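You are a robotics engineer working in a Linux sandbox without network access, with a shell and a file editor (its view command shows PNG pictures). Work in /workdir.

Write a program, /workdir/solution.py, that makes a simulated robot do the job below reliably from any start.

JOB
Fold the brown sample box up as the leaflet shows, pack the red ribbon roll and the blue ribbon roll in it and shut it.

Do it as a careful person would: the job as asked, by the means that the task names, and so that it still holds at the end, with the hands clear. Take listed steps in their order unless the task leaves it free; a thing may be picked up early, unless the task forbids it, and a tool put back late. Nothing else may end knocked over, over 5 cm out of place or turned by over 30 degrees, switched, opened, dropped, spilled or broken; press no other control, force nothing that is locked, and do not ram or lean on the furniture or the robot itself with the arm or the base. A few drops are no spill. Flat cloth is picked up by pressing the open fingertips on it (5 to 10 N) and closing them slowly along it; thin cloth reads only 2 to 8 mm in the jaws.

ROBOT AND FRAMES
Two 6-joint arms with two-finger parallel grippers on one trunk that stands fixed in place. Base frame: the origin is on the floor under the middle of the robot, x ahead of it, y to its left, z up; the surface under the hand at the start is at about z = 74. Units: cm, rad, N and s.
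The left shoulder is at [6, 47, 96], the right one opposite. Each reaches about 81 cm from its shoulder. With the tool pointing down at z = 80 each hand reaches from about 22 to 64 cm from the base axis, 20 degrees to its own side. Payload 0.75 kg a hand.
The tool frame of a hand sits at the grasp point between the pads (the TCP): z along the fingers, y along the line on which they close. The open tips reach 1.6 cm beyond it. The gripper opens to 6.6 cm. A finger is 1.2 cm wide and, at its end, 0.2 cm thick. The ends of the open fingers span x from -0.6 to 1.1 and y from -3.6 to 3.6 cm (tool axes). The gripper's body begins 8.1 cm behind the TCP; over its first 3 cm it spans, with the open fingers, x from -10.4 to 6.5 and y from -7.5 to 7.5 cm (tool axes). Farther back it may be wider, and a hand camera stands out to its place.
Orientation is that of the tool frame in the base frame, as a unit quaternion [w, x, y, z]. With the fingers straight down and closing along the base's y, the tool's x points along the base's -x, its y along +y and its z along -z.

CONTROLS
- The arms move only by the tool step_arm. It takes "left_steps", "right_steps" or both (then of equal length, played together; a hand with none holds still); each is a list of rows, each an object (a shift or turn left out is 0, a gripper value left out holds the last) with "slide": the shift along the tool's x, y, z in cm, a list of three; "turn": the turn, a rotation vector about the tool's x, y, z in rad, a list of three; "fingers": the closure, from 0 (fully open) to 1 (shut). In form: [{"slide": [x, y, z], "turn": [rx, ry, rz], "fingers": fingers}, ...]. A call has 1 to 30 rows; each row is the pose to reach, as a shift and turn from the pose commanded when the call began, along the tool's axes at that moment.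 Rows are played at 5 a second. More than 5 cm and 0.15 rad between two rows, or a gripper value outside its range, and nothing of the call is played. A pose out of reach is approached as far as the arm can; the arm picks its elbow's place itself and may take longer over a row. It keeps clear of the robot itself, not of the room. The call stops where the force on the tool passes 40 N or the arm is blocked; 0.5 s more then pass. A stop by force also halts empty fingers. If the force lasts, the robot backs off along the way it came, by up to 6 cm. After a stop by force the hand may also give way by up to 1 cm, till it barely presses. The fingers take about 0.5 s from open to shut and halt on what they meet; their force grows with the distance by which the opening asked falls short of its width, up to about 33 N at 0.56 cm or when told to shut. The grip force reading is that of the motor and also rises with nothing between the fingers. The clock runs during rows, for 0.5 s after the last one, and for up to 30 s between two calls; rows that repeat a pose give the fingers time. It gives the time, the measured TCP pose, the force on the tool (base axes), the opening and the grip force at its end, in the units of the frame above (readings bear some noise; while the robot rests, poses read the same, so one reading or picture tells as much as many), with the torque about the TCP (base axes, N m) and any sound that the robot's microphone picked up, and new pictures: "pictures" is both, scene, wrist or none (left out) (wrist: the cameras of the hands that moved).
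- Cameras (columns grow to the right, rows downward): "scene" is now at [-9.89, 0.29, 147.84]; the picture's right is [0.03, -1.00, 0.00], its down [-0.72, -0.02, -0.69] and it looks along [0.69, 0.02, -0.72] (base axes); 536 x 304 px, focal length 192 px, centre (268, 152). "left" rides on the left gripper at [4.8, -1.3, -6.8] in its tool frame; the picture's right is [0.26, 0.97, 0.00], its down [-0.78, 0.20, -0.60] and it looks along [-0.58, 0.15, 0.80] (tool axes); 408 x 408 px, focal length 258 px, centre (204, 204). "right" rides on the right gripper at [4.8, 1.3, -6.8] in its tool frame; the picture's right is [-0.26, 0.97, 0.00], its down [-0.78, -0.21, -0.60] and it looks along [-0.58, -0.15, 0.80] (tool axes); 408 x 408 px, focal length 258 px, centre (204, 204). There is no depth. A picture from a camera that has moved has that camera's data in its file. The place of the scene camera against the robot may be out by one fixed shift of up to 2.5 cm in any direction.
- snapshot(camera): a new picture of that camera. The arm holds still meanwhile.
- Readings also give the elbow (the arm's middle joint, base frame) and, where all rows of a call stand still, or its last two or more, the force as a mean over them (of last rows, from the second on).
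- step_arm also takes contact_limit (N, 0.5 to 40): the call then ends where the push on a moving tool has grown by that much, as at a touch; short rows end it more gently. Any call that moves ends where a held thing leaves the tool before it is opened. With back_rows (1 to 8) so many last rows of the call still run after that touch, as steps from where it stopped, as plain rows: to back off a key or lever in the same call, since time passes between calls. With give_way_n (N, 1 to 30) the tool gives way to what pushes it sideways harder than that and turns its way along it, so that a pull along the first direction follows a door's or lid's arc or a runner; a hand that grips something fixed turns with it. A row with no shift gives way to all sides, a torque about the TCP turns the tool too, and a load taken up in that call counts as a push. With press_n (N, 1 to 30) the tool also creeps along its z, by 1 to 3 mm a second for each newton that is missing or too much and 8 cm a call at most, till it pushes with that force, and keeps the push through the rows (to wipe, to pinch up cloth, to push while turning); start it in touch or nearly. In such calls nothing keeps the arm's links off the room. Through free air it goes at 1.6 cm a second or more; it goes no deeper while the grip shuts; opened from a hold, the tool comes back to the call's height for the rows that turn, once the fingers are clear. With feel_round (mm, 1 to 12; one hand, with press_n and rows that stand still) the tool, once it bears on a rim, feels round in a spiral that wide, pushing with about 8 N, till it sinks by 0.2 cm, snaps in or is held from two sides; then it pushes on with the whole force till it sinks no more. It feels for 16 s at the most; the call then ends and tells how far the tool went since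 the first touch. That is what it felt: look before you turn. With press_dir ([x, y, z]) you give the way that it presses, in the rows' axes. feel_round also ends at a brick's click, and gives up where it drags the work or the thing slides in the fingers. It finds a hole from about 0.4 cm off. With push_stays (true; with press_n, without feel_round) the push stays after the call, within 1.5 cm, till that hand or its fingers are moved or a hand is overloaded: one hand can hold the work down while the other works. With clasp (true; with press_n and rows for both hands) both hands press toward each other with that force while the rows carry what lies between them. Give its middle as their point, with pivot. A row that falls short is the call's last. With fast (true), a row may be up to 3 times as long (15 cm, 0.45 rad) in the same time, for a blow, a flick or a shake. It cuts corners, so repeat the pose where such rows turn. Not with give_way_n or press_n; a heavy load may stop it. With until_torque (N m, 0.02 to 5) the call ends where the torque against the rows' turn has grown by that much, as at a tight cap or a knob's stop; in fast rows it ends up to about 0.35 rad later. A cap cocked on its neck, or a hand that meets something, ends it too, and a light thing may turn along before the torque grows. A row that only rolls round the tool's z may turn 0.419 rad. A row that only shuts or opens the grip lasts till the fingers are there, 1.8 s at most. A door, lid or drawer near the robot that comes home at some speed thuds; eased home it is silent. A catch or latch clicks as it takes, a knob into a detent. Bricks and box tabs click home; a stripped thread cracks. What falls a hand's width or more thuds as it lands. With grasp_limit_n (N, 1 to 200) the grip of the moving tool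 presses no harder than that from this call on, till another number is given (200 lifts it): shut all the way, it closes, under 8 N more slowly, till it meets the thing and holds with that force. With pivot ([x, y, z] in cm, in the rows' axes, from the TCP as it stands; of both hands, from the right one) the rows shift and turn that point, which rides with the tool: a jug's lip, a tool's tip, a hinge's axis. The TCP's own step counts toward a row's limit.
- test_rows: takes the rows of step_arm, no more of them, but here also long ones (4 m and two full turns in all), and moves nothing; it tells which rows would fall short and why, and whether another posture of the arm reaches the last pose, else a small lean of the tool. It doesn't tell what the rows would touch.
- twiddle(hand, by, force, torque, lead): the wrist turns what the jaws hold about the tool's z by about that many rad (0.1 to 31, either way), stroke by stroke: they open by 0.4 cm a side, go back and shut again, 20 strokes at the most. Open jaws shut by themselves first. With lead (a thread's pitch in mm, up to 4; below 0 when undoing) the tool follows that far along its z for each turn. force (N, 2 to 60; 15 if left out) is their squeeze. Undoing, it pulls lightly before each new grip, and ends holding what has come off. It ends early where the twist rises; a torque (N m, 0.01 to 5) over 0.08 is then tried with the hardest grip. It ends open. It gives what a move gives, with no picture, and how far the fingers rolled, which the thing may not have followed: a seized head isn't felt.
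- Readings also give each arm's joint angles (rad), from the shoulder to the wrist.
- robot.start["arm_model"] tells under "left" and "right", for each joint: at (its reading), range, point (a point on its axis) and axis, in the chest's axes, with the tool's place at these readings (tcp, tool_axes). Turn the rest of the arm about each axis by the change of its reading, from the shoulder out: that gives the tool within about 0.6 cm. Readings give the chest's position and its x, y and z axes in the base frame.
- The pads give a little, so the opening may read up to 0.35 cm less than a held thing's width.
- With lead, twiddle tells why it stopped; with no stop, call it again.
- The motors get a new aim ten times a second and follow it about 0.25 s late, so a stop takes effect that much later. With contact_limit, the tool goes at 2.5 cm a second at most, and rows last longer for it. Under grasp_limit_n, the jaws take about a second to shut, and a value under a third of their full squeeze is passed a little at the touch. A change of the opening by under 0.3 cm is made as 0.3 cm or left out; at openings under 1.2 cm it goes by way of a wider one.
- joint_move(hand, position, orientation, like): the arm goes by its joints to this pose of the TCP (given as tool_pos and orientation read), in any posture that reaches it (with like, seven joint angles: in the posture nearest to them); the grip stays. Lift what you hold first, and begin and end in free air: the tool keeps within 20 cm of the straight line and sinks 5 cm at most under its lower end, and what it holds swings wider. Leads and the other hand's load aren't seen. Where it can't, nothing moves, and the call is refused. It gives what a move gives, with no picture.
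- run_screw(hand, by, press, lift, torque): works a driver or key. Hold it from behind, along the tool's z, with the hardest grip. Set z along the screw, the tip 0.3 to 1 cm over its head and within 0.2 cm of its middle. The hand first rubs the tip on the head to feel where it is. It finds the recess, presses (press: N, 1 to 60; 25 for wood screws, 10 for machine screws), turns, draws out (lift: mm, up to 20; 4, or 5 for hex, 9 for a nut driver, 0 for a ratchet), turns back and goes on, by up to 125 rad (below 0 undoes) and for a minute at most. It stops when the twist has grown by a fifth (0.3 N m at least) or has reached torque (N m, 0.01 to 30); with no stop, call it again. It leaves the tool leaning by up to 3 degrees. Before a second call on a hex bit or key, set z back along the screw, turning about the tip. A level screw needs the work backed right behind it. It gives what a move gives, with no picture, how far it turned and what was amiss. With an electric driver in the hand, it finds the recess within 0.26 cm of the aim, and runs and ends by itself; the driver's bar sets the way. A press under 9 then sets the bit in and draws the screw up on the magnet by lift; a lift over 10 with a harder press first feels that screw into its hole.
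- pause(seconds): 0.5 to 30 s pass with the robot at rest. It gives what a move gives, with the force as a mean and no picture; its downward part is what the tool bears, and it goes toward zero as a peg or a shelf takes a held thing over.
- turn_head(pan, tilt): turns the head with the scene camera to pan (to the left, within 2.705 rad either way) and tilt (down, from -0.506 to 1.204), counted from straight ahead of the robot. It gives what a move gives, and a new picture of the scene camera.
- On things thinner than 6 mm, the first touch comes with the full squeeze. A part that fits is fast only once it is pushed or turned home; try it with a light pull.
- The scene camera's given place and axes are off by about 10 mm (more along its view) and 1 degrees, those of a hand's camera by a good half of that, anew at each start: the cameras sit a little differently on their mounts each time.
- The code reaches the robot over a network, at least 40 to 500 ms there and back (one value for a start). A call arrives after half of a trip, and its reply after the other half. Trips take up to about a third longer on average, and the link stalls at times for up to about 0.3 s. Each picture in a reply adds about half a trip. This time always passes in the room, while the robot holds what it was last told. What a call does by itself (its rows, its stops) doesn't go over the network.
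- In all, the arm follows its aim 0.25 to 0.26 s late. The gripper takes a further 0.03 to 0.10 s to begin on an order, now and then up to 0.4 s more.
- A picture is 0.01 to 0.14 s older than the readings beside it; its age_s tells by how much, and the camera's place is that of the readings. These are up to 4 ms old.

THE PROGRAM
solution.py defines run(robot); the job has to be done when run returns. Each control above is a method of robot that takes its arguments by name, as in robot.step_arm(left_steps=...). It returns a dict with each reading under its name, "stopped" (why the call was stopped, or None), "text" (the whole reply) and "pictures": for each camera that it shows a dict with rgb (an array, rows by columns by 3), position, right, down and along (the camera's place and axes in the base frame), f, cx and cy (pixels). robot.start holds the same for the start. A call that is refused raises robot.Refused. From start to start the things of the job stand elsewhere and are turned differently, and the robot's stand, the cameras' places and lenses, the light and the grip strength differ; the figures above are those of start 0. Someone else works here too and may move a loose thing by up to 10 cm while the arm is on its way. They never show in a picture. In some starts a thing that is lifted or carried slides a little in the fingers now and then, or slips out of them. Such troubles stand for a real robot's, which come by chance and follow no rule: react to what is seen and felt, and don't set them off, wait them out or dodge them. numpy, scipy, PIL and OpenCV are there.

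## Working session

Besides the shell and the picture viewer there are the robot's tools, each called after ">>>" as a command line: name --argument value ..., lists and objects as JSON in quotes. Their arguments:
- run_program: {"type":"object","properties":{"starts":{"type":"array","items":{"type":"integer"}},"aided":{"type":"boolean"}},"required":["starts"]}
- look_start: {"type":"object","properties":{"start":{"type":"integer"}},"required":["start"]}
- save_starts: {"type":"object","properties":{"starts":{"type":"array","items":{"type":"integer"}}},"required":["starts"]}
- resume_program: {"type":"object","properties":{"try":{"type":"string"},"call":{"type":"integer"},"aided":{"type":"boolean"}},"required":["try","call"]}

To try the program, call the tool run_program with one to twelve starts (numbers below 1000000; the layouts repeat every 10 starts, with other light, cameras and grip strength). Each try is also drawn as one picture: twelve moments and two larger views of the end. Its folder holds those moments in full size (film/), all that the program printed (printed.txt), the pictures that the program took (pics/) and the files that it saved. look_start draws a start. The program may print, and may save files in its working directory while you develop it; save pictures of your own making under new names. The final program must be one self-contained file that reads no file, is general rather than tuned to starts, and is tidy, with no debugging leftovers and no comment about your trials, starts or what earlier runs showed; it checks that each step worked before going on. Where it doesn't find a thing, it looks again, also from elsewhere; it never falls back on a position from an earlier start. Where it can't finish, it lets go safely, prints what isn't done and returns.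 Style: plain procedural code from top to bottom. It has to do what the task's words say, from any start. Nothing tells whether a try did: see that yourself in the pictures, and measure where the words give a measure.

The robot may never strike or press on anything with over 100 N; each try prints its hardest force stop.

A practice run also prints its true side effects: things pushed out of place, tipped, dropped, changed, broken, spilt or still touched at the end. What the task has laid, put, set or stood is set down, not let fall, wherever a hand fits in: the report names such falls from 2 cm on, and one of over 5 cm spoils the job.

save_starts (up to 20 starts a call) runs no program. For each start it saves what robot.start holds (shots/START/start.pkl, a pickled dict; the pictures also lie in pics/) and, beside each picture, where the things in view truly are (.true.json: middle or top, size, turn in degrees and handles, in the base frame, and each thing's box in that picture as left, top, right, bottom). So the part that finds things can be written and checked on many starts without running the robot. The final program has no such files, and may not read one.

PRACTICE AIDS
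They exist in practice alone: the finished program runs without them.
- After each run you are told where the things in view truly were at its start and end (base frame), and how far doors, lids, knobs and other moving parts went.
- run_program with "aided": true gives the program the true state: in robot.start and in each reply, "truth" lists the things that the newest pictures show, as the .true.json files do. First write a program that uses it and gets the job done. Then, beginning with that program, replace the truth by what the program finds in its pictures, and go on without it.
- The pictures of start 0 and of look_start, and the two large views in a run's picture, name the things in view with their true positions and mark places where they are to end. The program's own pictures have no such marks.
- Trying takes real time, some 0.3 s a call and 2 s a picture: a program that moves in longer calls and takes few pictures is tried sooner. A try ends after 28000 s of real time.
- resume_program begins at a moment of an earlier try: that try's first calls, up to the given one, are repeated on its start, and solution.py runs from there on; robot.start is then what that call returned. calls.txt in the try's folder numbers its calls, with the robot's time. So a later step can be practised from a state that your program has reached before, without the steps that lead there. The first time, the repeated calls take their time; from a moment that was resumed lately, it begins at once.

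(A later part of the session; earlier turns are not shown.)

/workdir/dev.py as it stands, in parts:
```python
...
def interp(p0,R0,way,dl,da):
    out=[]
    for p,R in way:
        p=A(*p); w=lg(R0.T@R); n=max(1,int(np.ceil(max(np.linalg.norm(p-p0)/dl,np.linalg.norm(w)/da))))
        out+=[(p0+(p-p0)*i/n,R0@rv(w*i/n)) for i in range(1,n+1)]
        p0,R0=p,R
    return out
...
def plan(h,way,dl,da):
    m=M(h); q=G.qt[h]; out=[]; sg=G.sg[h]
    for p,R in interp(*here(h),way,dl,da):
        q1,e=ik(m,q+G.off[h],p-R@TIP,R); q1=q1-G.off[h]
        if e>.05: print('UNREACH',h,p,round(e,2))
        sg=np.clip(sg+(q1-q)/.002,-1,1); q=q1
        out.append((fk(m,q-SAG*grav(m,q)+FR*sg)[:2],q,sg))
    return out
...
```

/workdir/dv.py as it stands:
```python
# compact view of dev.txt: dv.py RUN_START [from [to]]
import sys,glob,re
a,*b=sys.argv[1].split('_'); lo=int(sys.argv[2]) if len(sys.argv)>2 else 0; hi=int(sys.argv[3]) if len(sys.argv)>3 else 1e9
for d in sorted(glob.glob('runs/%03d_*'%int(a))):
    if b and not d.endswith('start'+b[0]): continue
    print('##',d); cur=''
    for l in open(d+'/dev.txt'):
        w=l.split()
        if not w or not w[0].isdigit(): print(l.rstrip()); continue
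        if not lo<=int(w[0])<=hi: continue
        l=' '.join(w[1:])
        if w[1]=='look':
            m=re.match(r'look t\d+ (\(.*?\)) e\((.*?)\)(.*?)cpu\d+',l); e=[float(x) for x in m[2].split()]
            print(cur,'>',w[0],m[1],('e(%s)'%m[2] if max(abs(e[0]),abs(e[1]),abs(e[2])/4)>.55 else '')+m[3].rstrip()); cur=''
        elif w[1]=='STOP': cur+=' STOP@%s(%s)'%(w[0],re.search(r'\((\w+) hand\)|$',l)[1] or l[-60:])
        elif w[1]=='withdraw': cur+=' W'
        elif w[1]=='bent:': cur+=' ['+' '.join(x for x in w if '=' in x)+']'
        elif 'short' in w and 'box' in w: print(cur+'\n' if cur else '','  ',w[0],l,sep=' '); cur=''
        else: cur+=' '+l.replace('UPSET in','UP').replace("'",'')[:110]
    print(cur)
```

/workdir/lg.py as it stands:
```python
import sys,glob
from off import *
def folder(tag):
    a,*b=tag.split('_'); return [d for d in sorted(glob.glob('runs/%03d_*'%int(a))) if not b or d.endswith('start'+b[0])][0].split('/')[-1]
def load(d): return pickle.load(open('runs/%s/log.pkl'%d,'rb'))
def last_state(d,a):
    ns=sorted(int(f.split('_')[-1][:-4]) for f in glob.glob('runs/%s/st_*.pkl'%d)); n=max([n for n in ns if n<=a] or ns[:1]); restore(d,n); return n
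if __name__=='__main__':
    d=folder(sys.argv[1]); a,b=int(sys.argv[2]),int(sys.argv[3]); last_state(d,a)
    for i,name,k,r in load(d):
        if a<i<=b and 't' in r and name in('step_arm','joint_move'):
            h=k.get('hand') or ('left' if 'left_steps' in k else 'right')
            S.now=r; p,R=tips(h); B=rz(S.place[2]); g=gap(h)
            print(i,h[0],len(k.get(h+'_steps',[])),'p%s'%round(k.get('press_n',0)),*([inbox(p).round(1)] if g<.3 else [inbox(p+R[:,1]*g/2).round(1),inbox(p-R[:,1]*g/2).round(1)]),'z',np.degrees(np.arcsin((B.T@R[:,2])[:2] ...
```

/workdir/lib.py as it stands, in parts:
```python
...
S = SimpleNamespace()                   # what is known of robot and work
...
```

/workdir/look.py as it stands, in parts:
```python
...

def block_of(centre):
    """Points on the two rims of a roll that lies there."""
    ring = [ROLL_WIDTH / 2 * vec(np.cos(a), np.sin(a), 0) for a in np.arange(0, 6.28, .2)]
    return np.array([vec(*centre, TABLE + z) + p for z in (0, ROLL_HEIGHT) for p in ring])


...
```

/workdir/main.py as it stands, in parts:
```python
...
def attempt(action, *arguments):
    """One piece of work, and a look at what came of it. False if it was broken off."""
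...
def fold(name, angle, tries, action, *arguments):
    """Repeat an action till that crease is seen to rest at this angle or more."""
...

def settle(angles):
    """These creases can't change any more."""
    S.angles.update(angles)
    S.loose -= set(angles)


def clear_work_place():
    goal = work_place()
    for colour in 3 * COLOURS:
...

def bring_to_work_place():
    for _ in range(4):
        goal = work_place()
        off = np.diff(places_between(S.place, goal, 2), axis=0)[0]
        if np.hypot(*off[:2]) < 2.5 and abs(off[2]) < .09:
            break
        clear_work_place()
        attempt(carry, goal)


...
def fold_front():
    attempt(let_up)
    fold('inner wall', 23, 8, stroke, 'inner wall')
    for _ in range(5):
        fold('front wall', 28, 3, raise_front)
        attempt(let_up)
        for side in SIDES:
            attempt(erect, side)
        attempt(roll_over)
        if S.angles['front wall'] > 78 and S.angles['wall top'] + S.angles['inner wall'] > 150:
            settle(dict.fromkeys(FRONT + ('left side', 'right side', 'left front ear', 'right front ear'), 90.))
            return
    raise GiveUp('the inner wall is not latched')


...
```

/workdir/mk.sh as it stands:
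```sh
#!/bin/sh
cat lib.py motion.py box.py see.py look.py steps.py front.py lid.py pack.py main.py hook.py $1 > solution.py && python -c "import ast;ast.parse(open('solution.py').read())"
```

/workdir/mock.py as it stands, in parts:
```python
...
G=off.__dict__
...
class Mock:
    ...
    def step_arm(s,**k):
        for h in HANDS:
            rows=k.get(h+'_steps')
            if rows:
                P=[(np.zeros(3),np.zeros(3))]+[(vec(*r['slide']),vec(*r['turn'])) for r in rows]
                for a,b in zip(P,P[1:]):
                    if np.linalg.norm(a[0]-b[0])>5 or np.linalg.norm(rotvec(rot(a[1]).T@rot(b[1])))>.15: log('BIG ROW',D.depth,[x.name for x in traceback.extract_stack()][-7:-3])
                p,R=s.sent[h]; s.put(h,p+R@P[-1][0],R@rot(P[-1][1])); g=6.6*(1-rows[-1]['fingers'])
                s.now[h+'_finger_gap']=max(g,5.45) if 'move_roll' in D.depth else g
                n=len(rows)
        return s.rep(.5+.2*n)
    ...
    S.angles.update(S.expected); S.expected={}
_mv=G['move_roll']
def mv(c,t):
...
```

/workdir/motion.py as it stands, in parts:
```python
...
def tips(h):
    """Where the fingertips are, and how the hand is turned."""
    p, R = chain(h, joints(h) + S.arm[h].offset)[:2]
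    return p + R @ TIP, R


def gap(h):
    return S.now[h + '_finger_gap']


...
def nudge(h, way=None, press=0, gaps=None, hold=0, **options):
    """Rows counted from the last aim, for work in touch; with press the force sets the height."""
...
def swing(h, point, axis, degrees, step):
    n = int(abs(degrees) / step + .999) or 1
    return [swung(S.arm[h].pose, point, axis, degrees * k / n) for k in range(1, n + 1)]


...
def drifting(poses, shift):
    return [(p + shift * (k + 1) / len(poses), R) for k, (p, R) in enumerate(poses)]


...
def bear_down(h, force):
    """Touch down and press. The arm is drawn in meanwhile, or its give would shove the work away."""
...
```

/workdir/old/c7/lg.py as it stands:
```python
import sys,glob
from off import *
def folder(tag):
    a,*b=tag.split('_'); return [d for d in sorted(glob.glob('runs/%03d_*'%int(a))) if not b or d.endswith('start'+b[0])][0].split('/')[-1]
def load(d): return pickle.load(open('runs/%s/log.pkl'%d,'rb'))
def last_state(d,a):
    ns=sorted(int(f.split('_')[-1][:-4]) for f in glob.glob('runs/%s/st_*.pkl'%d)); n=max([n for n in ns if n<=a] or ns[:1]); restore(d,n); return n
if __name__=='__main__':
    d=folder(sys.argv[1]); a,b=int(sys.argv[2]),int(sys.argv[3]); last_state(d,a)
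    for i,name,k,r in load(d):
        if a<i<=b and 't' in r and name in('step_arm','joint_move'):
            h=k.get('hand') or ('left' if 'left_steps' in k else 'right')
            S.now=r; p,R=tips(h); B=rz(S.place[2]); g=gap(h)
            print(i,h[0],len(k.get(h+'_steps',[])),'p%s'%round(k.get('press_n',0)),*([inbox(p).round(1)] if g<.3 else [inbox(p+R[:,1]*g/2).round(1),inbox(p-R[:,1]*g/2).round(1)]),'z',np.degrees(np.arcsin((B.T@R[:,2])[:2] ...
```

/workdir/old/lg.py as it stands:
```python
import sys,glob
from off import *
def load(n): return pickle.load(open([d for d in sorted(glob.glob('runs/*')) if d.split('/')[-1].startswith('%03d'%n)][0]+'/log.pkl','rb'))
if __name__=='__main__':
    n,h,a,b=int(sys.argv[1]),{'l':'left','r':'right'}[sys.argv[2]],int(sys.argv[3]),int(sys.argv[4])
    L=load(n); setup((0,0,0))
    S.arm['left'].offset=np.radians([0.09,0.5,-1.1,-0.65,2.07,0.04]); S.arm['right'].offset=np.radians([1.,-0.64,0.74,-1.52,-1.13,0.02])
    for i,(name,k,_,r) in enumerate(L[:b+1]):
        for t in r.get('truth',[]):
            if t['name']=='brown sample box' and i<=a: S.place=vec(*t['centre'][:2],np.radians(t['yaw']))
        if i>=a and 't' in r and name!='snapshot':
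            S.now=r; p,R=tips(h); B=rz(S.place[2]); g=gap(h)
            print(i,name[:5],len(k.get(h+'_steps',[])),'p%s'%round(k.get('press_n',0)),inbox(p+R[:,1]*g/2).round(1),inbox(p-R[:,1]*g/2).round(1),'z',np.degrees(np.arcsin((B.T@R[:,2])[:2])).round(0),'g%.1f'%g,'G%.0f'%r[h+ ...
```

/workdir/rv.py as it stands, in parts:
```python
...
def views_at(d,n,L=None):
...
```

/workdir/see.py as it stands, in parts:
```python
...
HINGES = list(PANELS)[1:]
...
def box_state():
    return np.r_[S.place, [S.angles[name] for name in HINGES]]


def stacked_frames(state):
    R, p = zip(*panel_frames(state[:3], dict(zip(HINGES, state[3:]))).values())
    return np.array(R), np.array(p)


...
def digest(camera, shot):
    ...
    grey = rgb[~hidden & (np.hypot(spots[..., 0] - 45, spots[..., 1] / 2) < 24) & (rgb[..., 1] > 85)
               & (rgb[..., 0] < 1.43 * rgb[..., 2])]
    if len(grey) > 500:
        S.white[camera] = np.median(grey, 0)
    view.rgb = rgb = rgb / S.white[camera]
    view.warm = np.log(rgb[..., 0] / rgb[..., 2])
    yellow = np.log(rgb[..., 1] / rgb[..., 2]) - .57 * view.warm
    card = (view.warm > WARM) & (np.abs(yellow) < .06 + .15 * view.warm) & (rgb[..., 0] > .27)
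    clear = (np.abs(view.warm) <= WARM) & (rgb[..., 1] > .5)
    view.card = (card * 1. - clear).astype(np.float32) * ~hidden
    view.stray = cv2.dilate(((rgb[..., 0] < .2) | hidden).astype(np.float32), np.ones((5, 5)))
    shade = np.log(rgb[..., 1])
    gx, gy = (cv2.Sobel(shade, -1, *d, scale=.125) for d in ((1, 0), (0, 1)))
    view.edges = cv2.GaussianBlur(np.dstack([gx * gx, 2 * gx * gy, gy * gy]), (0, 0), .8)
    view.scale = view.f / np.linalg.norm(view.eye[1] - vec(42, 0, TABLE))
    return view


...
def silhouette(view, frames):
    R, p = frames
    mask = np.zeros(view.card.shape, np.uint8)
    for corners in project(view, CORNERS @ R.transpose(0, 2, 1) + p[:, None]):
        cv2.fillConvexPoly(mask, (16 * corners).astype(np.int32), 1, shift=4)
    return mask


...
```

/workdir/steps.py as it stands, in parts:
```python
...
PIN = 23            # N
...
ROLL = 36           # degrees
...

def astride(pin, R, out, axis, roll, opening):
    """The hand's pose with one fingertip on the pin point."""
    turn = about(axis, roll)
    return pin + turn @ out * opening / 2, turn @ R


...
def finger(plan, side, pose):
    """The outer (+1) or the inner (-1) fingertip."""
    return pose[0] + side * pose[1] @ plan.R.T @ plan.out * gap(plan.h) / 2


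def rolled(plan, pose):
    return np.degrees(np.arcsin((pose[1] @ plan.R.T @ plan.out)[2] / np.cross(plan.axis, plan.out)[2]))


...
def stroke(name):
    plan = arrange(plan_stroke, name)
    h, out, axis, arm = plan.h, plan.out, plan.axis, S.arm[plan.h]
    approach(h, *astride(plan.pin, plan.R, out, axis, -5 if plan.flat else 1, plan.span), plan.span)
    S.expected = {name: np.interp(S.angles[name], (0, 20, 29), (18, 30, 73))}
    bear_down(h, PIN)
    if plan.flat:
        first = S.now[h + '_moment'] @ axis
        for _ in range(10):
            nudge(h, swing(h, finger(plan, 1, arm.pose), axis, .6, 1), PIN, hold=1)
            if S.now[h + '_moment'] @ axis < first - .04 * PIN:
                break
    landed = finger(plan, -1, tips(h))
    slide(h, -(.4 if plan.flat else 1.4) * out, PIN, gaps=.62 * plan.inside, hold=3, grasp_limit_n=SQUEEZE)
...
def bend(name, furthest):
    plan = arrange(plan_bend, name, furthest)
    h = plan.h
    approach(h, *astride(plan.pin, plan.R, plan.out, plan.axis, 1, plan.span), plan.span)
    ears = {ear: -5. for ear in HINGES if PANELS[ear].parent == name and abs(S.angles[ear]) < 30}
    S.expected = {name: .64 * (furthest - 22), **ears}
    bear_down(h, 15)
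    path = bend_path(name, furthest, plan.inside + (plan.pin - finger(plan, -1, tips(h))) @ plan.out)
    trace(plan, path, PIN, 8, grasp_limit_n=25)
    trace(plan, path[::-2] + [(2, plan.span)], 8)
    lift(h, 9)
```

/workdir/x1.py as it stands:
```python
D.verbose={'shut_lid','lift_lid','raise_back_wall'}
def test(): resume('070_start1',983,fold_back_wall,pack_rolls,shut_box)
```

View /workdir/v/a.png

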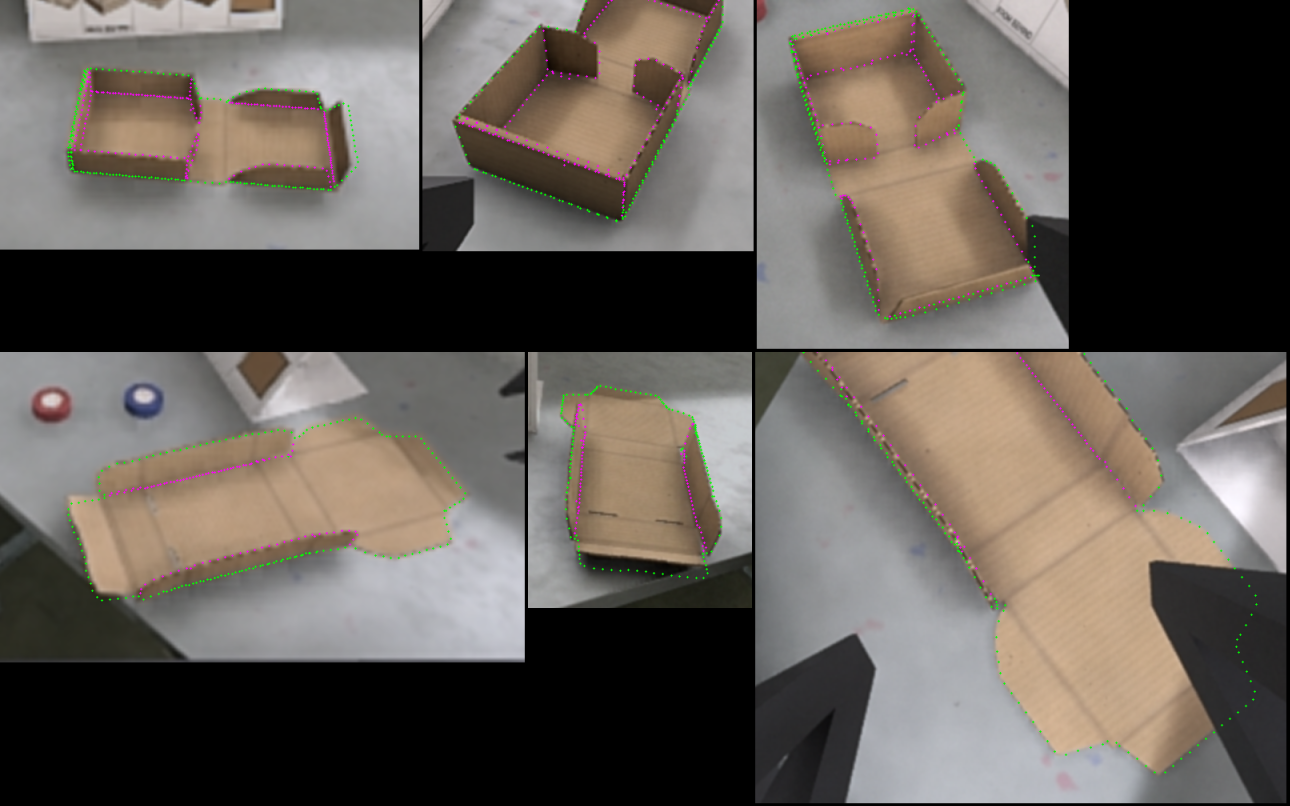

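```bash
cd /workdir; cat > s1.py <<'E'
from rv import *
cases=[('70_1',983),('70_6',502),('70_7',None),('70_1',545)]
W,H=330,200; im=np.full((3*H,4*W,3),255,np.uint8)
for j,(tag,n) in enumerate(cases):
    d=folder(tag); L=load(d)
    if n is None: n=sorted(int(f.split('_')[-1][:-4]) for f in glob.glob('runs/%s/st_*.pkl'%d))[-9]
    views,T=views_at(d,n,L); st=box_state()
    for k,name in enumerate(HINGES):
        if name in T: st[3+k]=T[name]['now']
    for i,v in enumerate(views):
        m=silhouette(v,stacked_frames(st)); ins=(cv2.erode(m,np.ones((5,5)))>0)&~v.hidden; out=(cv2.dilate(m,np.ones((31,31)))>0)&(cv2.dilate(m,np.ones((7,7)))==0)&~v.hidden
        t=im[i*H:(i+1)*H,j*W:(j+1)*W]
        for g in (.25,.5,.75,1): t[:,int(g*250)]=200
        t[int((.8-.22)*200)]=150; t[160]=200; t[0]=0; t[:,0]=0
        for mk,c in((out,(255,0,0)),(ins,(0,0,255))):
            t[np.clip((.8-v.warm[mk])*200,0,H-1).astype(int),np.clip(v.rgb[...,1][mk]*250,0,W-1).astype(int)]=c
cv2.imwrite('v/a.png',im)
E
python s1.py
```

```text
(no output)
```

View /workdir/v/a.png

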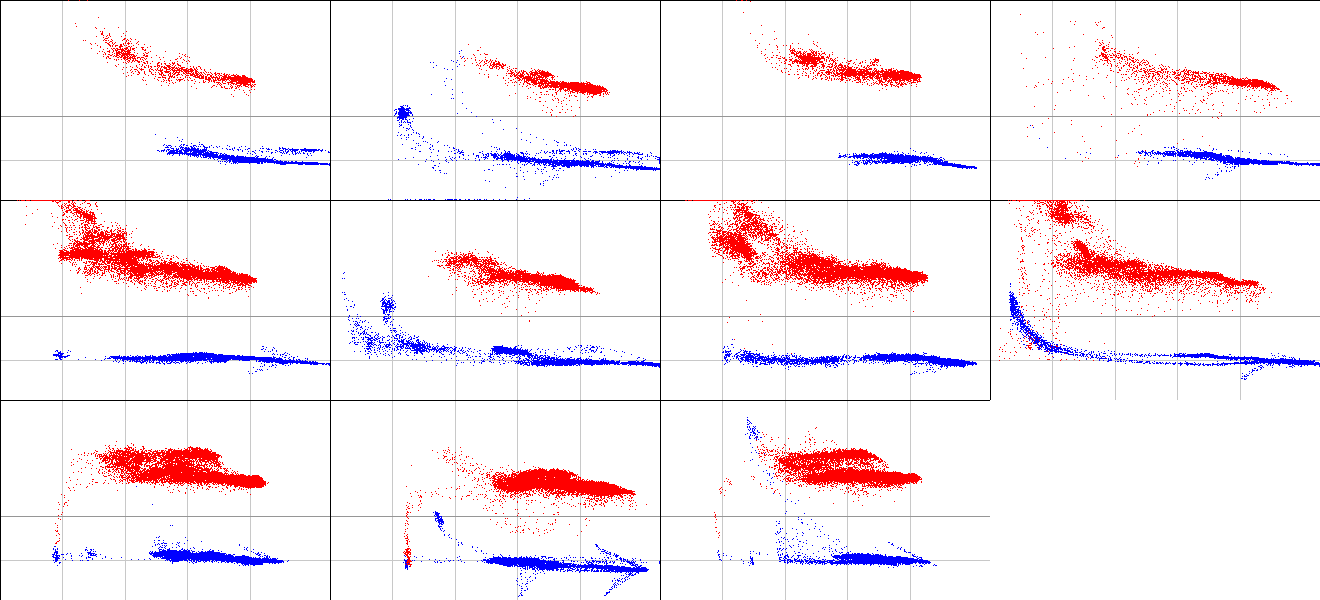

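```bash
cd /workdir; python - <<'E'
import re
def sub(f,a,b,n=1):
    s=open(f).read(); assert s.count(a)>=1,(f,a); open(f,'w').write(s.replace(a,b) if n==0 else s.replace(a,b,n))
sub('see.py',"(rgb[..., 1] > .5)\n    view.card","(rgb[..., 1] > .38)\n    view.card")
sub('steps.py','''    for _ in range(5):
        step = min(13, ROLL - rolled(plan, tips(h)))
        if step < 2 or plan.flat and gap(h) < plan.width - 1.5:
            break
        nudge(h, drifting(swing(h, finger(plan, -1, arm.pose), axis, step, 1.5 if plan.flat else 2.5), -.045 * step * out), PIN)
    nudge(h, press=PIN, hold=10)
''','''    kept = 0        # how far the hand has rolled with the edge in its jaws
    for _ in range(5):
        step = min(13, ROLL - rolled(plan, tips(h)))
        if step < 2 or plan.flat and gap(h) < plan.width - 2:
            break
        nudge(h, drifting(swing(h, finger(plan, -1, arm.pose), axis, step, 1.5 if plan.flat else 2.5), -.045 * step * out), PIN)
        if gap(h) > plan.width - 2:
            kept = rolled(plan, tips(h))
    nudge(h, press=PIN, hold=10)
    if plan.flat or gap(h) > plan.width - 2:
        settle({name: max(S.angles[name], sprung(S.angles[name] + kept))})
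''')
sub('steps.py','''    S.expected = {name: np.interp(S.angles[name], (0, 20, 29), (18, 30, 73))}
    bear_down(h, PIN)''','''    S.expected = {name: S.angles[name] if plan.flat else 73}
    bear_down(h, PIN)''')
sub('steps.py',"S.expected = {name: .64 * (furthest - 22), **ears}","S.expected = {name: sprung(furthest - 12), **ears}")
sub('steps.py','''def astride(''','''def sprung(angle):
    """Where a crease comes to rest that was bent so far."""
    return .64 * (angle - 10)


def astride(''')
sub('main.py','''def settle(angles):
    """These creases can't change any more."""
    S.angles.update(angles)
    S.loose -= set(angles)


''','')
sub('look.py','''def block_of(''','''def settle(angles):
    """These creases are known, and stay as they are till they are worked on."""
    S.angles.update(angles)
    S.loose -= set(angles)
    S.expected = {name: angle for name, angle in S.expected.items() if name not in angles}


def block_of(''')
sub('main.py','''    bring_to_work_place()


def fold_ears''','''    fold('inner wall', 23, 8, stroke, 'inner wall')     # far enough to be gripped later
    bring_to_work_place()


def fold_ears''')
sub('main.py','''    attempt(let_up)
    fold('inner wall', 23, 8, stroke, 'inner wall')
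    for _ in range(5):''','''    for _ in range(5):''')
E
echo "D.verbose={'shut_lid','lift_lid','raise_back_wall'}" > x1.py; ./mk.sh x1.py; sed -i "s/max(g,5.45) if 'move_roll' in D.depth else g/max(g,5.45) if 'move_roll' in D.depth else max(g,4) if 'stroke' in D.depth and S.angles[CUR[0]]<25 else g/" mock.py; python - <<'E'
s=open('/workdir/mock.py').read()
if 'CUR=' not in s:
    s=s.replace("_mv=G['move_roll']","CUR=['x']; _st=G['stroke']\ndef st_(n): CUR[0]=n; _st(n)\nG['stroke']=st_\n_mv=G['move_roll']")
open('/workdir/mock.py','w').write(s)
E
cat off.py; nproc; for s in 0 1 3 6 7; do (python mock.py $s 2>&1 | tail -3) & done; wait
```

```text
# offline planner checks
import sys,pickle
exec(open('solution.py').read().split('def test():')[0])
MODEL={'left': {'at': [0.52255, -0.24312, 0.0, 1.9628, 0.00017, 1.4392, 0.51924], 'range': [[-3.05433, 3.05433], [-1.81514, 1.22173], [0.0, 0.0], [0.03491, 3.10669], [-3.05433, 3.05433], [-1.8326, 2.19911], [-3.05433, 3.05433]], 'point': [[6.0, 47.0, -4.8], [6.0, 47.0, 0.0], [6.0, 47.0, 0.0], [4.75, 47.72, 30.55], [21.89, 37.85, 27.59], [30.46, 32.91, 26.1], [30.3, 33.0, 15.63]], 'axis': [[0.0, 0.0, -1.0], [0.4992, 0.8665, 0.0], [0.0, 0.0, 0.0], [0.4992, 0.8665, 0.0], [-0.8569, 0.4936, 0.1483], [0.4991, 0.8665, -0.0002], [0.015, -0.0084, 0.9999]], 'slides': [False, False, False, False, False, False, False], 'tcp': [30.17, 33.08, 6.13], 'tool_axes': [[-0.9999, 0.0025, 0.0142], [0.0026, 1.0, 0.0084], [-0.0142, 0.0084, -0.9999]]}, 'right': {'at': [-0.36739, 0.10577, 0.0, 1.87797, -0.00052, 1.18525, -0.36477], 'range': [[-3.05433, 3.05433], [-1.81514, 1.22173], [0.0, 0.0], [0.03491, 3.10669], [-3.05433, 3.05433], [-1.8326, 2.19911], [-3.05433, 3.05433]], 'point': [[6.0, -47.0, -4.81], [6.0, -47.0, 0.0], [6.0, -47.0, 0.0], [14.48,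 -50.26, 29.2], [31.58, -56.84, 21.18], [40.13, -60.13, 17.16], [39.86, -60.04, 6.69]], 'axis': [[0.0, 0.0, 1.0], [0.3591, 0.9333, 0.0], [0.0, 0.0, 0.0], [0.3591, 0.9333, 0.0], [0.8548, -0.329, -0.4013], [0.3589, 0.9334, -0.0005], [-0.0258, 0.0094, -0.9996]], 'slides': [False, False, False, False, False, False, False], 'tcp': [39.62, -59.95, -2.8], 'tool_axes': [[-0.9997, 0.0031, 0.025], [0.0033, 1.0, 0.0093], [-0.025, 0.0094, -0.9996]]}}
def setup(place,angles={},rolls={}):
    S.now={'chest position':[0,0,96]}
    S.arm={h:read_arm(MODEL[h]) for h in HANDS}
    S.angles={n:0. for n in PANELS if n!='floor'}; S.rolls=rolls
    L={v:k for k,v in SHORT.items()}
    S.angles.update({L[k]:v for k,v in angles.items()}); S.place=vec(place[0],place[1],np.radians(place[2])); S.elbow_room=np.full(CHART,50.); S.footing=np.full(CHART,50.); S.loose=set()
def state(d,n):
    restore(d,n)
def why(h,poses,opening,obstacles,other=None):
    for pose in poses:
        q=solve(h,*pose)
        if q is None: print('  none'); continue
        b=arm_balls(h,q,opening)
        print('  q',q.round(2),'ease %.1f room %.1f obst %.1f other %.1f'%(10*ease(h,q),room_gap(b),ball_gap(b[b[:,3]>1.85],obstacles),9 if other is None else ball_gap(b,other)-1))
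2
6 ok t1327 calls 773 cpu 68
0 ok t1379 calls 791 cpu 69
3 ok t1271 calls 736 cpu 95
1 ok t1306 calls 754 cpu 99
7 ok t1303 calls 752 cpu 104
```

>>> run_program --starts '[2,7,0]' --aided true

```text
start 2: the program ran to its end; ended at 2166 s after 1238 calls; force stops 1, the hardest at 43 N; side effects: none; picture: runs/072_start2/film.png
truly, at the start (base frame, cm): brown sample box middle [46.4, 2.5, 74.1], turned 176.0 degrees; ribbon roll middle [32.7, 29.4, 74.9], turned -111.0 degrees; brown sample box inside top [46.4, 2.3, 74.3], turned 176.0 degrees; ribbon roll middle [57.8, 28.4, 74.9], turned -101.0 degrees; brown sample box inner wall middle [47.6, 18.6, 74.1], turned to 0.0 degrees (shut 90.0, open 0.0); brown sample box right back ear middle [35.5, -7.3, 74.1], turned to 0.0 degrees (shut 90.0, open 0.0); brown sample box right side middle [36.3, 3.3, 74.1], turned to -0.0 degrees (shut 90.0, open 0.0); brown sample box wall top middle [47.4, 15.9, 74.1], turned to -0.0 degrees (shut 90.0, open 0.0); brown sample box back wall middle [45.6, -8.1, 74.1], turned to -0.0 degrees (shut 90.0, open 0.0); brown sample box right front ear middle [37.2, 14.0, 74.1], turned to -0.0 degrees (shut 90.0, open 0.0); brown sample box front wall middle [47.2, 13.1, 74.1], turned to -0.0 degrees (shut 90.0, open 0.0); brown sample box right lid wing middle [35.7, -17.8, 74.1], turned to 0.0 degrees (shut 90.0, open 0.0); brown sample box lid middle [44.8, -18.2, 74.1], turned to 0.0 degrees (shut 90.0, open 0.0); brown sample box left front ear middle [57.3, 12.5, 74.1], turned to -0.0 degrees (shut 90.0, open 0.0); brown sample box left back ear middle [55.7, -8.8, 74.1], turned to 0.0 degrees (shut 90.0, open 0.0); brown sample box left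 side middle [56.5, 1.7, 74.1], turned to -0.0 degrees (shut 90.0, open 0.0)
truly, at the end (base frame, cm): brown sample box middle [51.0, 12.7, 74.1], turned 179.0 degrees; ribbon roll middle [47.5, 13.9, 75.2], turned 57.0 degrees; brown sample box inside top [51.0, 12.6, 74.3], turned 179.0 degrees; ribbon roll middle [54.2, 13.7, 75.2], turned -84.0 degrees; brown sample box wall top middle [51.1, 20.6, 79.1], turned to 82.9 degrees (shut 90.0, open 0.0); brown sample box front wall middle [51.1, 20.9, 76.6], turned to 89.4 degrees (shut 90.0, open 0.0); brown sample box inner wall middle [51.1, 20.2, 76.7], turned to 96.2 degrees (shut 90.0, open 0.0); brown sample box right side middle [43.3, 12.9, 76.6], turned to 88.8 degrees (shut 90.0, open 0.0); brown sample box right lid wing middle [43.9, 4.3, 85.3], turned to 96.7 degrees (shut 90.0, open 0.0); brown sample box lid flap middle [50.9, 5.4, 93.0], turned to 74.6 degrees (shut 90.0, open 0.0); brown sample box right back ear middle [45.9, 5.0, 76.7], turned to 89.5 degrees (shut 90.0, open 0.0); brown sample box lid middle [50.8, 2.3, 85.2], turned to 53.2 degrees (shut 90.0, open 0.0); brown sample box left side middle [58.7, 12.6, 76.6], turned to 88.8 degrees (shut 90.0, open 0.0); brown sample box left lid wing middle [58.1, 4.1, 85.2], turned to 88.9 degrees (shut 90.0, open 0.0); brown sample box back wall middle [50.8, 2.8, 75.9], turned to 45.5 degrees (shut 90.0, open 0.0); brown sample box left back ear middle [55.9, 5.5, 76.7], turned to 103.1 degrees (shut 90.0, open 0.0)
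truly, parts that move: brown sample box inner wall turns from 90 (shut) to 0 (open) degrees: 0 at the start, 0 to 120.6 on the way, 96.2 at the end; brown sample box right back ear turns from 90 (shut) to 0 (open) degrees: 0 at the start, -18.6 to 153.2 on the way, 89.5 at the end; brown sample box right side turns from 90 (shut) to 0 (open) degrees: -0 at the start, -0 to 143 on the way, 88.8 at the end; brown sample box wall top turns from 90 (shut) to 0 (open) degrees: -0 at the start, -3.7 to 90 on the way, 82.9 at the end; brown sample box back wall turns from 90 (shut) to 0 (open) degrees: -0 at the start, -1.4 to 90.6 on the way, 45.5 at the end; brown sample box right front ear turns from 90 (shut) to 0 (open) degrees: -0 at the start, -18.6 to 164.7 on the way, 89.6 at the end; brown sample box front wall turns from 90 (shut) to 0 (open) degrees: -0 at the start, -0.6 to 92.5 on the way, 89.4 at the end; brown sample box right lid wing turns from 90 (shut) to 0 (open) degrees: 0 at the start, 0 to 168.2 on the way, 96.7 at the end
Stopped: the lid is not shut - not done: shut box

start 7: the program ran to its end; ended at 2061 s after 1360 calls; force stops 2, the hardest at 40 N; side effects: wj box flap is still touched; wj roll red does not stay where it was left; wj box does not stay where it was left; picture: runs/072_start7/film.png
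truly, at the start (base frame, cm): brown sample box middle [44.5, -2.0, 74.1], turned -150.0 degrees; ribbon roll middle [39.6, 32.3, 74.9], turned -113.0 degrees; brown sample box inside top [44.6, -2.2, 74.3], turned -150.0 degrees; ribbon roll middle [56.7, 32.9, 74.9], turned -120.0 degrees; brown sample box right front ear middle [30.4, 2.2, 74.1], turned to -0.0 degrees (shut 90.0, open 0.0); brown sample box right side middle [35.8, -7.1, 74.1], turned to -0.0 degrees (shut 90.0, open 0.0); brown sample box front wall middle [39.2, 7.2, 74.1], turned to -0.0 degrees (shut 90.0, open 0.0); brown sample box wall top middle [37.8, 9.6, 74.1], turned to -0.0 degrees (shut 90.0, open 0.0); brown sample box inner wall middle [36.4, 12.0, 74.1], turned to 0.0 degrees (shut 90.0, open 0.0); brown sample box left front ear middle [47.9, 12.4, 74.1], turned to -0.0 degrees (shut 90.0, open 0.0); brown sample box right back ear middle [41.1, -16.2, 74.1], turned to 0.0 degrees (shut 90.0, open 0.0); brown sample box back wall middle [49.9, -11.2, 74.1], turned to -0.0 degrees (shut 90.0, open 0.0); brown sample box left side middle [53.3, 3.1, 74.1], turned to -0.0 degrees (shut 90.0, open 0.0); brown sample box left back ear middle [58.6, -6.1, 74.1], turned to 0.0 degrees (shut 90.0, open 0.0); brown sample box right lid wing middle [47.3, -24.8, 74.1], turned to 0.0 degrees (shut 90.0, open 0.0)
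truly, at the end (base frame, cm): brown sample box middle [28.6, 12.7, 81.1], turned -63.0 degrees; ribbon roll middle [24.7, 10.2, 81.0], turned -174.0 degrees; brown sample box inside top [28.6, 12.9, 81.3], turned -63.0 degrees; ribbon roll middle [25.1, 14.7, 77.8], turned -23.0 degrees; brown sample box lid flap middle [27.5, 32.3, 96.6], turned to 14.0 degrees (shut 90.0, open 0.0); brown sample box lid middle [32.2, 26.7, 90.4], turned to 39.8 degrees (shut 90.0, open 0.0); brown sample box right lid wing middle [32.5, 21.7, 95.9], turned to 92.9 degrees (shut 90.0, open 0.0); brown sample box left lid wing middle [28.3, 30.0, 85.1], turned to 93.6 degrees (shut 90.0, open 0.0); brown sample box back wall middle [35.1, 19.9, 84.2], turned to 38.5 degrees (shut 90.0, open 0.0); brown sample box right back ear middle [34.5, 16.2, 88.1], turned to 84.8 degrees (shut 90.0, open 0.0); brown sample box left back ear middle [31.6, 22.0, 80.6], turned to 84.9 degrees (shut 90.0, open 0.0); brown sample box right side middle [29.3, 9.5, 88.5], turned to 89.1 degrees (shut 90.0, open 0.0); brown sample box left side middle [24.8, 18.4, 76.8], turned to 89.1 degrees (shut 90.0, open 0.0); brown sample box wall top middle [19.8, 10.1, 82.6], turned to 80.4 degrees (shut 90.0, open 0.0); brown sample box inner wall middle [21.5, 9.2, 81.2], turned to 98.7 degrees (shut 90.0, open 0.0); brown sample box front wall middle [21.0, 8.7, 81.0], turned to 89.5 degrees (shut 90.0, open 0.0)
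truly, parts that move: brown sample box right front ear turns from 90 (shut) to 0 (open) degrees: -0 at the start, -6.2 to 165.8 on the way, 89.6 at the end; brown sample box right side turns from 90 (shut) to 0 (open) degrees: -0 at the start, -0 to 137.6 on the way, 89.1 at the end; brown sample box front wall turns from 90 (shut) to 0 (open) degrees: -0 at the start, -0.8 to 94.9 on the way, 89.5 at the end; brown sample box wall top turns from 90 (shut) to 0 (open) degrees: -0 at the start, -3.5 to 90 on the way, 80.4 at the end; brown sample box inner wall turns from 90 (shut) to 0 (open) degrees: 0 at the start, -0.3 to 121.5 on the way, 98.7 at the end; brown sample box left front ear turns from 90 (shut) to 0 (open) degrees: -0 at the start, -11.2 to 161 on the way, 89.6 at the end; brown sample box right back ear turns from 90 (shut) to 0 (open) degrees: 0 at the start, -6.2 to 152.2 on the way, 84.8 at the end; brown sample box back wall turns from 90 (shut) to 0 (open) degrees: -0 at the start, -1.3 to 88.5 on the way, 38.5 at the end
Stopped: the box is not to be seen - not done: shut box

start 0: the program ran to its end; ended at 1679 s after 1145 calls; force stops 1, the hardest at 40 N; side effects: none; picture: runs/072_start0/film.png
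truly, at the start (base frame, cm): brown sample box middle [32.7, -18.6, 74.1], turned 151.0 degrees; ribbon roll middle [52.2, 0.3, 74.9], turned -117.0 degrees; brown sample box inside top [32.6, -18.7, 74.3], turned 151.0 degrees; ribbon roll middle [56.9, -10.1, 74.9], turned -171.0 degrees; brown sample box left side middle [41.5, -23.5, 74.1], turned to -0.0 degrees (shut 90.0, open 0.0); brown sample box back wall middle [27.5, -27.9, 74.1], turned to -0.0 degrees (shut 90.0, open 0.0); brown sample box left back ear middle [36.4, -32.7, 74.1], turned to 0.0 degrees (shut 90.0, open 0.0); brown sample box right front ear middle [29.0, -4.3, 74.1], turned to -0.0 degrees (shut 90.0, open 0.0); brown sample box inner wall middle [40.5, -4.4, 74.1], turned to 0.0 degrees (shut 90.0, open 0.0); brown sample box wall top middle [39.2, -6.8, 74.1], turned to -0.0 degrees (shut 90.0, open 0.0); brown sample box right side middle [23.8, -13.7, 74.1], turned to -0.0 degrees (shut 90.0, open 0.0); brown sample box front wall middle [37.8, -9.3, 74.1], turned to -0.0 degrees (shut 90.0, open 0.0); brown sample box left front ear middle [46.7, -14.1, 74.1], turned to -0.0 degrees (shut 90.0, open 0.0); brown sample box lid middle [22.7, -36.7, 74.1], turned to 0.0 degrees (shut 90.0, open 0.0); brown sample box left lid wing middle [30.5, -41.4, 74.1], turned to 0.0 degrees (shut 90.0, open 0.0); brown sample box lid flap middle [18.0, -45.2, 74.1], turned to 0.0 degrees (shut 90.0, open 0.0)
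truly, at the end (base frame, cm): brown sample box middle [44.5, -3.6, 74.1], turned 178.0 degrees; ribbon roll middle [62.8, 1.5, 74.9], turned -133.0 degrees; brown sample box inside top [44.5, -3.8, 74.3], turned 178.0 degrees; ribbon roll middle [47.7, -2.6, 75.2], turned 144.0 degrees; brown sample box lid flap middle [43.8, -26.0, 90.0], turned to 48.8 degrees (shut 90.0, open 0.0); brown sample box right lid wing middle [37.0, -19.7, 83.9], turned to 94.8 degrees (shut 90.0, open 0.0); brown sample box lid middle [44.0, -21.1, 82.4], turned to 17.1 degrees (shut 90.0, open 0.0); brown sample box left lid wing middle [51.3, -20.1, 83.9], turned to 88.8 degrees (shut 90.0, open 0.0); box leaflet middle [61.6, -49.1, 87.3], turned -143.0 degrees; brown sample box right back ear middle [39.3, -11.6, 76.7], turned to 82.7 degrees (shut 90.0, open 0.0); brown sample box back wall middle [44.2, -13.9, 75.4], turned to 30.9 degrees (shut 90.0, open 0.0); brown sample box wall top middle [44.8, 4.2, 79.1], turned to 79.8 degrees (shut 90.0, open 0.0); brown sample box front wall middle [44.8, 4.6, 76.6], turned to 89.5 degrees (shut 90.0, open 0.0); brown sample box left back ear middle [49.3, -11.9, 76.7], turned to 82.7 degrees (shut 90.0, open 0.0); brown sample box inner wall middle [44.8, 3.9, 76.7], turned to 99.2 degrees (shut 90.0, open 0.0); brown sample box right side middle [36.8, -3.4, 76.6], turned to 88.6 degrees (shut 90.0, open 0.0)
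truly, parts that move: brown sample box left side turns from 90 (shut) to 0 (open) degrees: -0 at the start, -0 to 141.4 on the way, 88.6 at the end; brown sample box back wall turns from 90 (shut) to 0 (open) degrees: -0 at the start, -1.3 to 83.3 on the way, 30.9 at the end; brown sample box left back ear turns from 90 (shut) to 0 (open) degrees: 0 at the start, -14.2 to 155.2 on the way, 82.7 at the end; brown sample box right front ear turns from 90 (shut) to 0 (open) degrees: -0 at the start, -27.9 to 162 on the way, 89.6 at the end; brown sample box inner wall turns from 90 (shut) to 0 (open) degrees: 0 at the start, -1.3 to 122.7 on the way, 99.2 at the end; brown sample box wall top turns from 90 (shut) to 0 (open) degrees: -0 at the start, -4.1 to 90.2 on the way, 79.8 at the end; brown sample box right side turns from 90 (shut) to 0 (open) degrees: -0 at the start, -0 to 146.8 on the way, 88.6 at the end; brown sample box front wall turns from 90 (shut) to 0 (open) degrees: -0 at the start, -0.9 to 93.7 on the way, 89.5 at the end
Stopped: the red roll is not packed - not done: pack rolls, shut box
```

```bash
cd /workdir; python dv.py 72_2 | grep -v short | cut -c1-260
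```

```text
## runs/072_start2
 calibrated miss 0.25 [-1.3 0.1 0.1 -0.7 2.9 -0.9] [ 1.7 -0. -0.5 -0.8 -1.6 -0.8] stroke right side drag [-3. 3. 0.] > 77 (42.6 7.5 179) e(-0.1 1.1 1)
 > 107 (43.3 7.4 178) e(-0.1 1.1 1)
 stroke right side > 131 (42.8 7.5 181) e(-0.2 1.2 1)
 stroke right side > 156 (42.9 6.3 180) e(-0.2 1.1 1) RS=64/64
 bend right side 154 [RS=143 RFE=-19 RBE=-19] > 172 (43.0 6.4 180) e(-0.2 1.1 1) RS=82/82 RFE=-3/-4 RBE=-4/-4
 stroke left side carry [40. 0. 2.97] > 185 (39.8 -0.0 170) e(-0.0 1.0 1)
 > 218 (40.0 -0.6 167) e(0.1 1.0 1)
 stroke left side > 244 (40.0 -0.2 165) e(-0.0 1.0 1)
 stroke left side > 271 (40.1 -0.1 160) e(-0.0 1.0 2)
 stroke left side > 300 (40.1 -0.6 157) e(0.0 1.0 1) LS=71
 bend left side 154 [LS=141 LFE=-13 LBE=-13] > 315 (39.4 -0.4 158) e(0.0 1.0 1) LS=82
 stroke inner wall > 343 (39.1 -1.6 161) e(0.0 1.0 1)
 stroke inner wall > 365 (38.9 -3.7 164) e(0.0 1.0 1)
 carry [40. 0. 3.14] > 378 (39.6 -0.1 179) e(-0.1 1.1 1)
 fold_ear 1 1 > 388 (39.9 -0.9 179) e(-0.2 1.0 1)
 > 408 (40.0 -1.0 179) e(-0.2 1.1 1) RS=79/78 RBE=79/78
 fold_ear -1 1 > 428 (40.1 -1.2 179) e(-0.1 1.0 1) LS=76/77 LBE=79/80 RBE=73/78
 fold_ear 1 -1 > 437 (39.8 -0.7 179) e(-0.1 1.0 1) RBE=74/78
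 > 447 (40.2 -0.1 179) e(-0.2 1.1 1) LBE=85/80 RBE=71/78
 > 467 (40.3 0.1 180) e(-0.1 1.1 1) RS=77/74 RFE=87/86 RBE=67/78
 fold_ear -1 -1 > 488 (40.4 0.2 179) e(-0.1 1.1 1) LFE=82/83 RBE=69/78
 raise_front > 505 (40.4 0.2 180) e(-0.2 1.1 2) LBE=84/80 RBE=67/78 FW=42/42 IW=18
 > 514 (40.0 -0.3 180) e(-0.1 1.1 2) LFE=84/83 LBE=80/80 RBE=78/78
 erect 1 > 527 (39.5 -0.2 180) e(-0.1 1.1 2) RS=83
 erect -1 > 540 (39.0 -0.2 179) e(-0.1 1.0 1) LS=81
 roll_over > 550 (39.2 0.3 179) e(-0.2 1.1 1) RBE=70/78 IW=13
 HEARD click, click > 604 (38.7 -0.1 180) e(-0.2 1.0 1) LS=87/89 RS=91/89 LFE=96/90 RFE=80/90 RBE=76/78 FW=88/89 WT=75/89 IW=104/90
 stroke left lid wing > 633 (36.6 -0.4 182) e(-0.1 1.0 1)
 stroke left lid wing > 658 (33.9 -0.8 186) e(-0.1 0.9 2)
 stroke left lid wing > 684 (31.4 -1.0 188) e(-0.1 0.9 1)
 stroke left lid wing > 711 (30.7 -1.2 190) e(0.0 0.8 1) LW=75/75
 bend left lid wing 168 [LW=166] > 727 (30.4 -1.2 189) e(0.1 0.8 1) RBE=73/78 LW=96/96
 stroke right lid wing carry [40. 0. 3.14] > 741 (39.8 0.1 180) e(-0.1 1.1 2)
 > 770 (41.3 -0.1 181) e(-0.0 1.1 1)
 stroke right lid wing > 794 (42.6 -0.2 181) e(0.0 1.2 1)
 stroke right lid wing > 820 (43.4 -0.6 180) e(0.0 1.1 1) RBE=73/78 RW=75/73
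 bend right lid wing 168 [RW=168] > 836 (43.4 -0.6 181) e(0.0 1.1 2) RW=99/97
 stroke lid flap > 866 (43.7 2.0 179) e(-0.0 1.2 1)
 stroke lid flap > 891 (44.1 2.4 178) e(0.0 1.2 2)
 stroke lid flap > 915 (44.4 3.4 178) e(-0.0 1.1 1) FL=73/76
 lift_lid arrange plan_lid 0.7 cpu21 > 925 (45.1 2.3 178) e(-0.1 0.9 1)
 > 947 (45.4 2.1 178) e(-0.0 1.2 2) WT=90/84 IW=90/95 BW=18/22 LID=17/12 FL=48/50
 raise_back_wall
 > 963 (45.5 1.1 179)  LBE=95/84 RBE=73/84 WT=90/84 IW=90/95 BW=44/36 LID=4/13 FL=106/50
 > 972 (44.7 3.0 179) e(-0.1 1.3 1) LBE=86/84 RBE=82/84 WT=90/84 IW=90/95 BW=33/34 LID=13/12 FL=49/50
 move_roll red [41.44 4.08 74.3 ] > 996 (44.7 3.0 179) e(-0.1 1.3 1) WT=90/84 IW=90/95
 move_roll blue [48.05 3.96 74.3 ] > 1020 (44.7 3.0 179) e(-0.1 1.3 1) WT=90/84 IW=90/95
 shut_lid
 UP shut_lid [g:2068, shut_lid:1787] W > 1109 (47.1 2.9 176) e(-0.0 1.2 2) LBE=82/86 RBE=79/86 WT=90/83 IW=90/96 BW=54/52 LID=51/54 RW=99/95 FL=117/28
 shut_lid
 STOP@1164(left) UP shut_lid [strive:2100, strive:319, play:260] W > 1174 (49.5 5.9 179) e(-0.0 1.4 1) LBE=80/104 RBE=80/92 WT=90/83 IW=90/96 BW=50/53 LID=58/54 FL=32/44
 shut_lid
 > 1238 (50.7 14.2 180) e(-0.3 1.5 1) LBE=78/103 RBE=87/90 WT=90/83 IW=90/96 BW=43/46 LW=96/89 FL=53/75
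 W end real 1006
```

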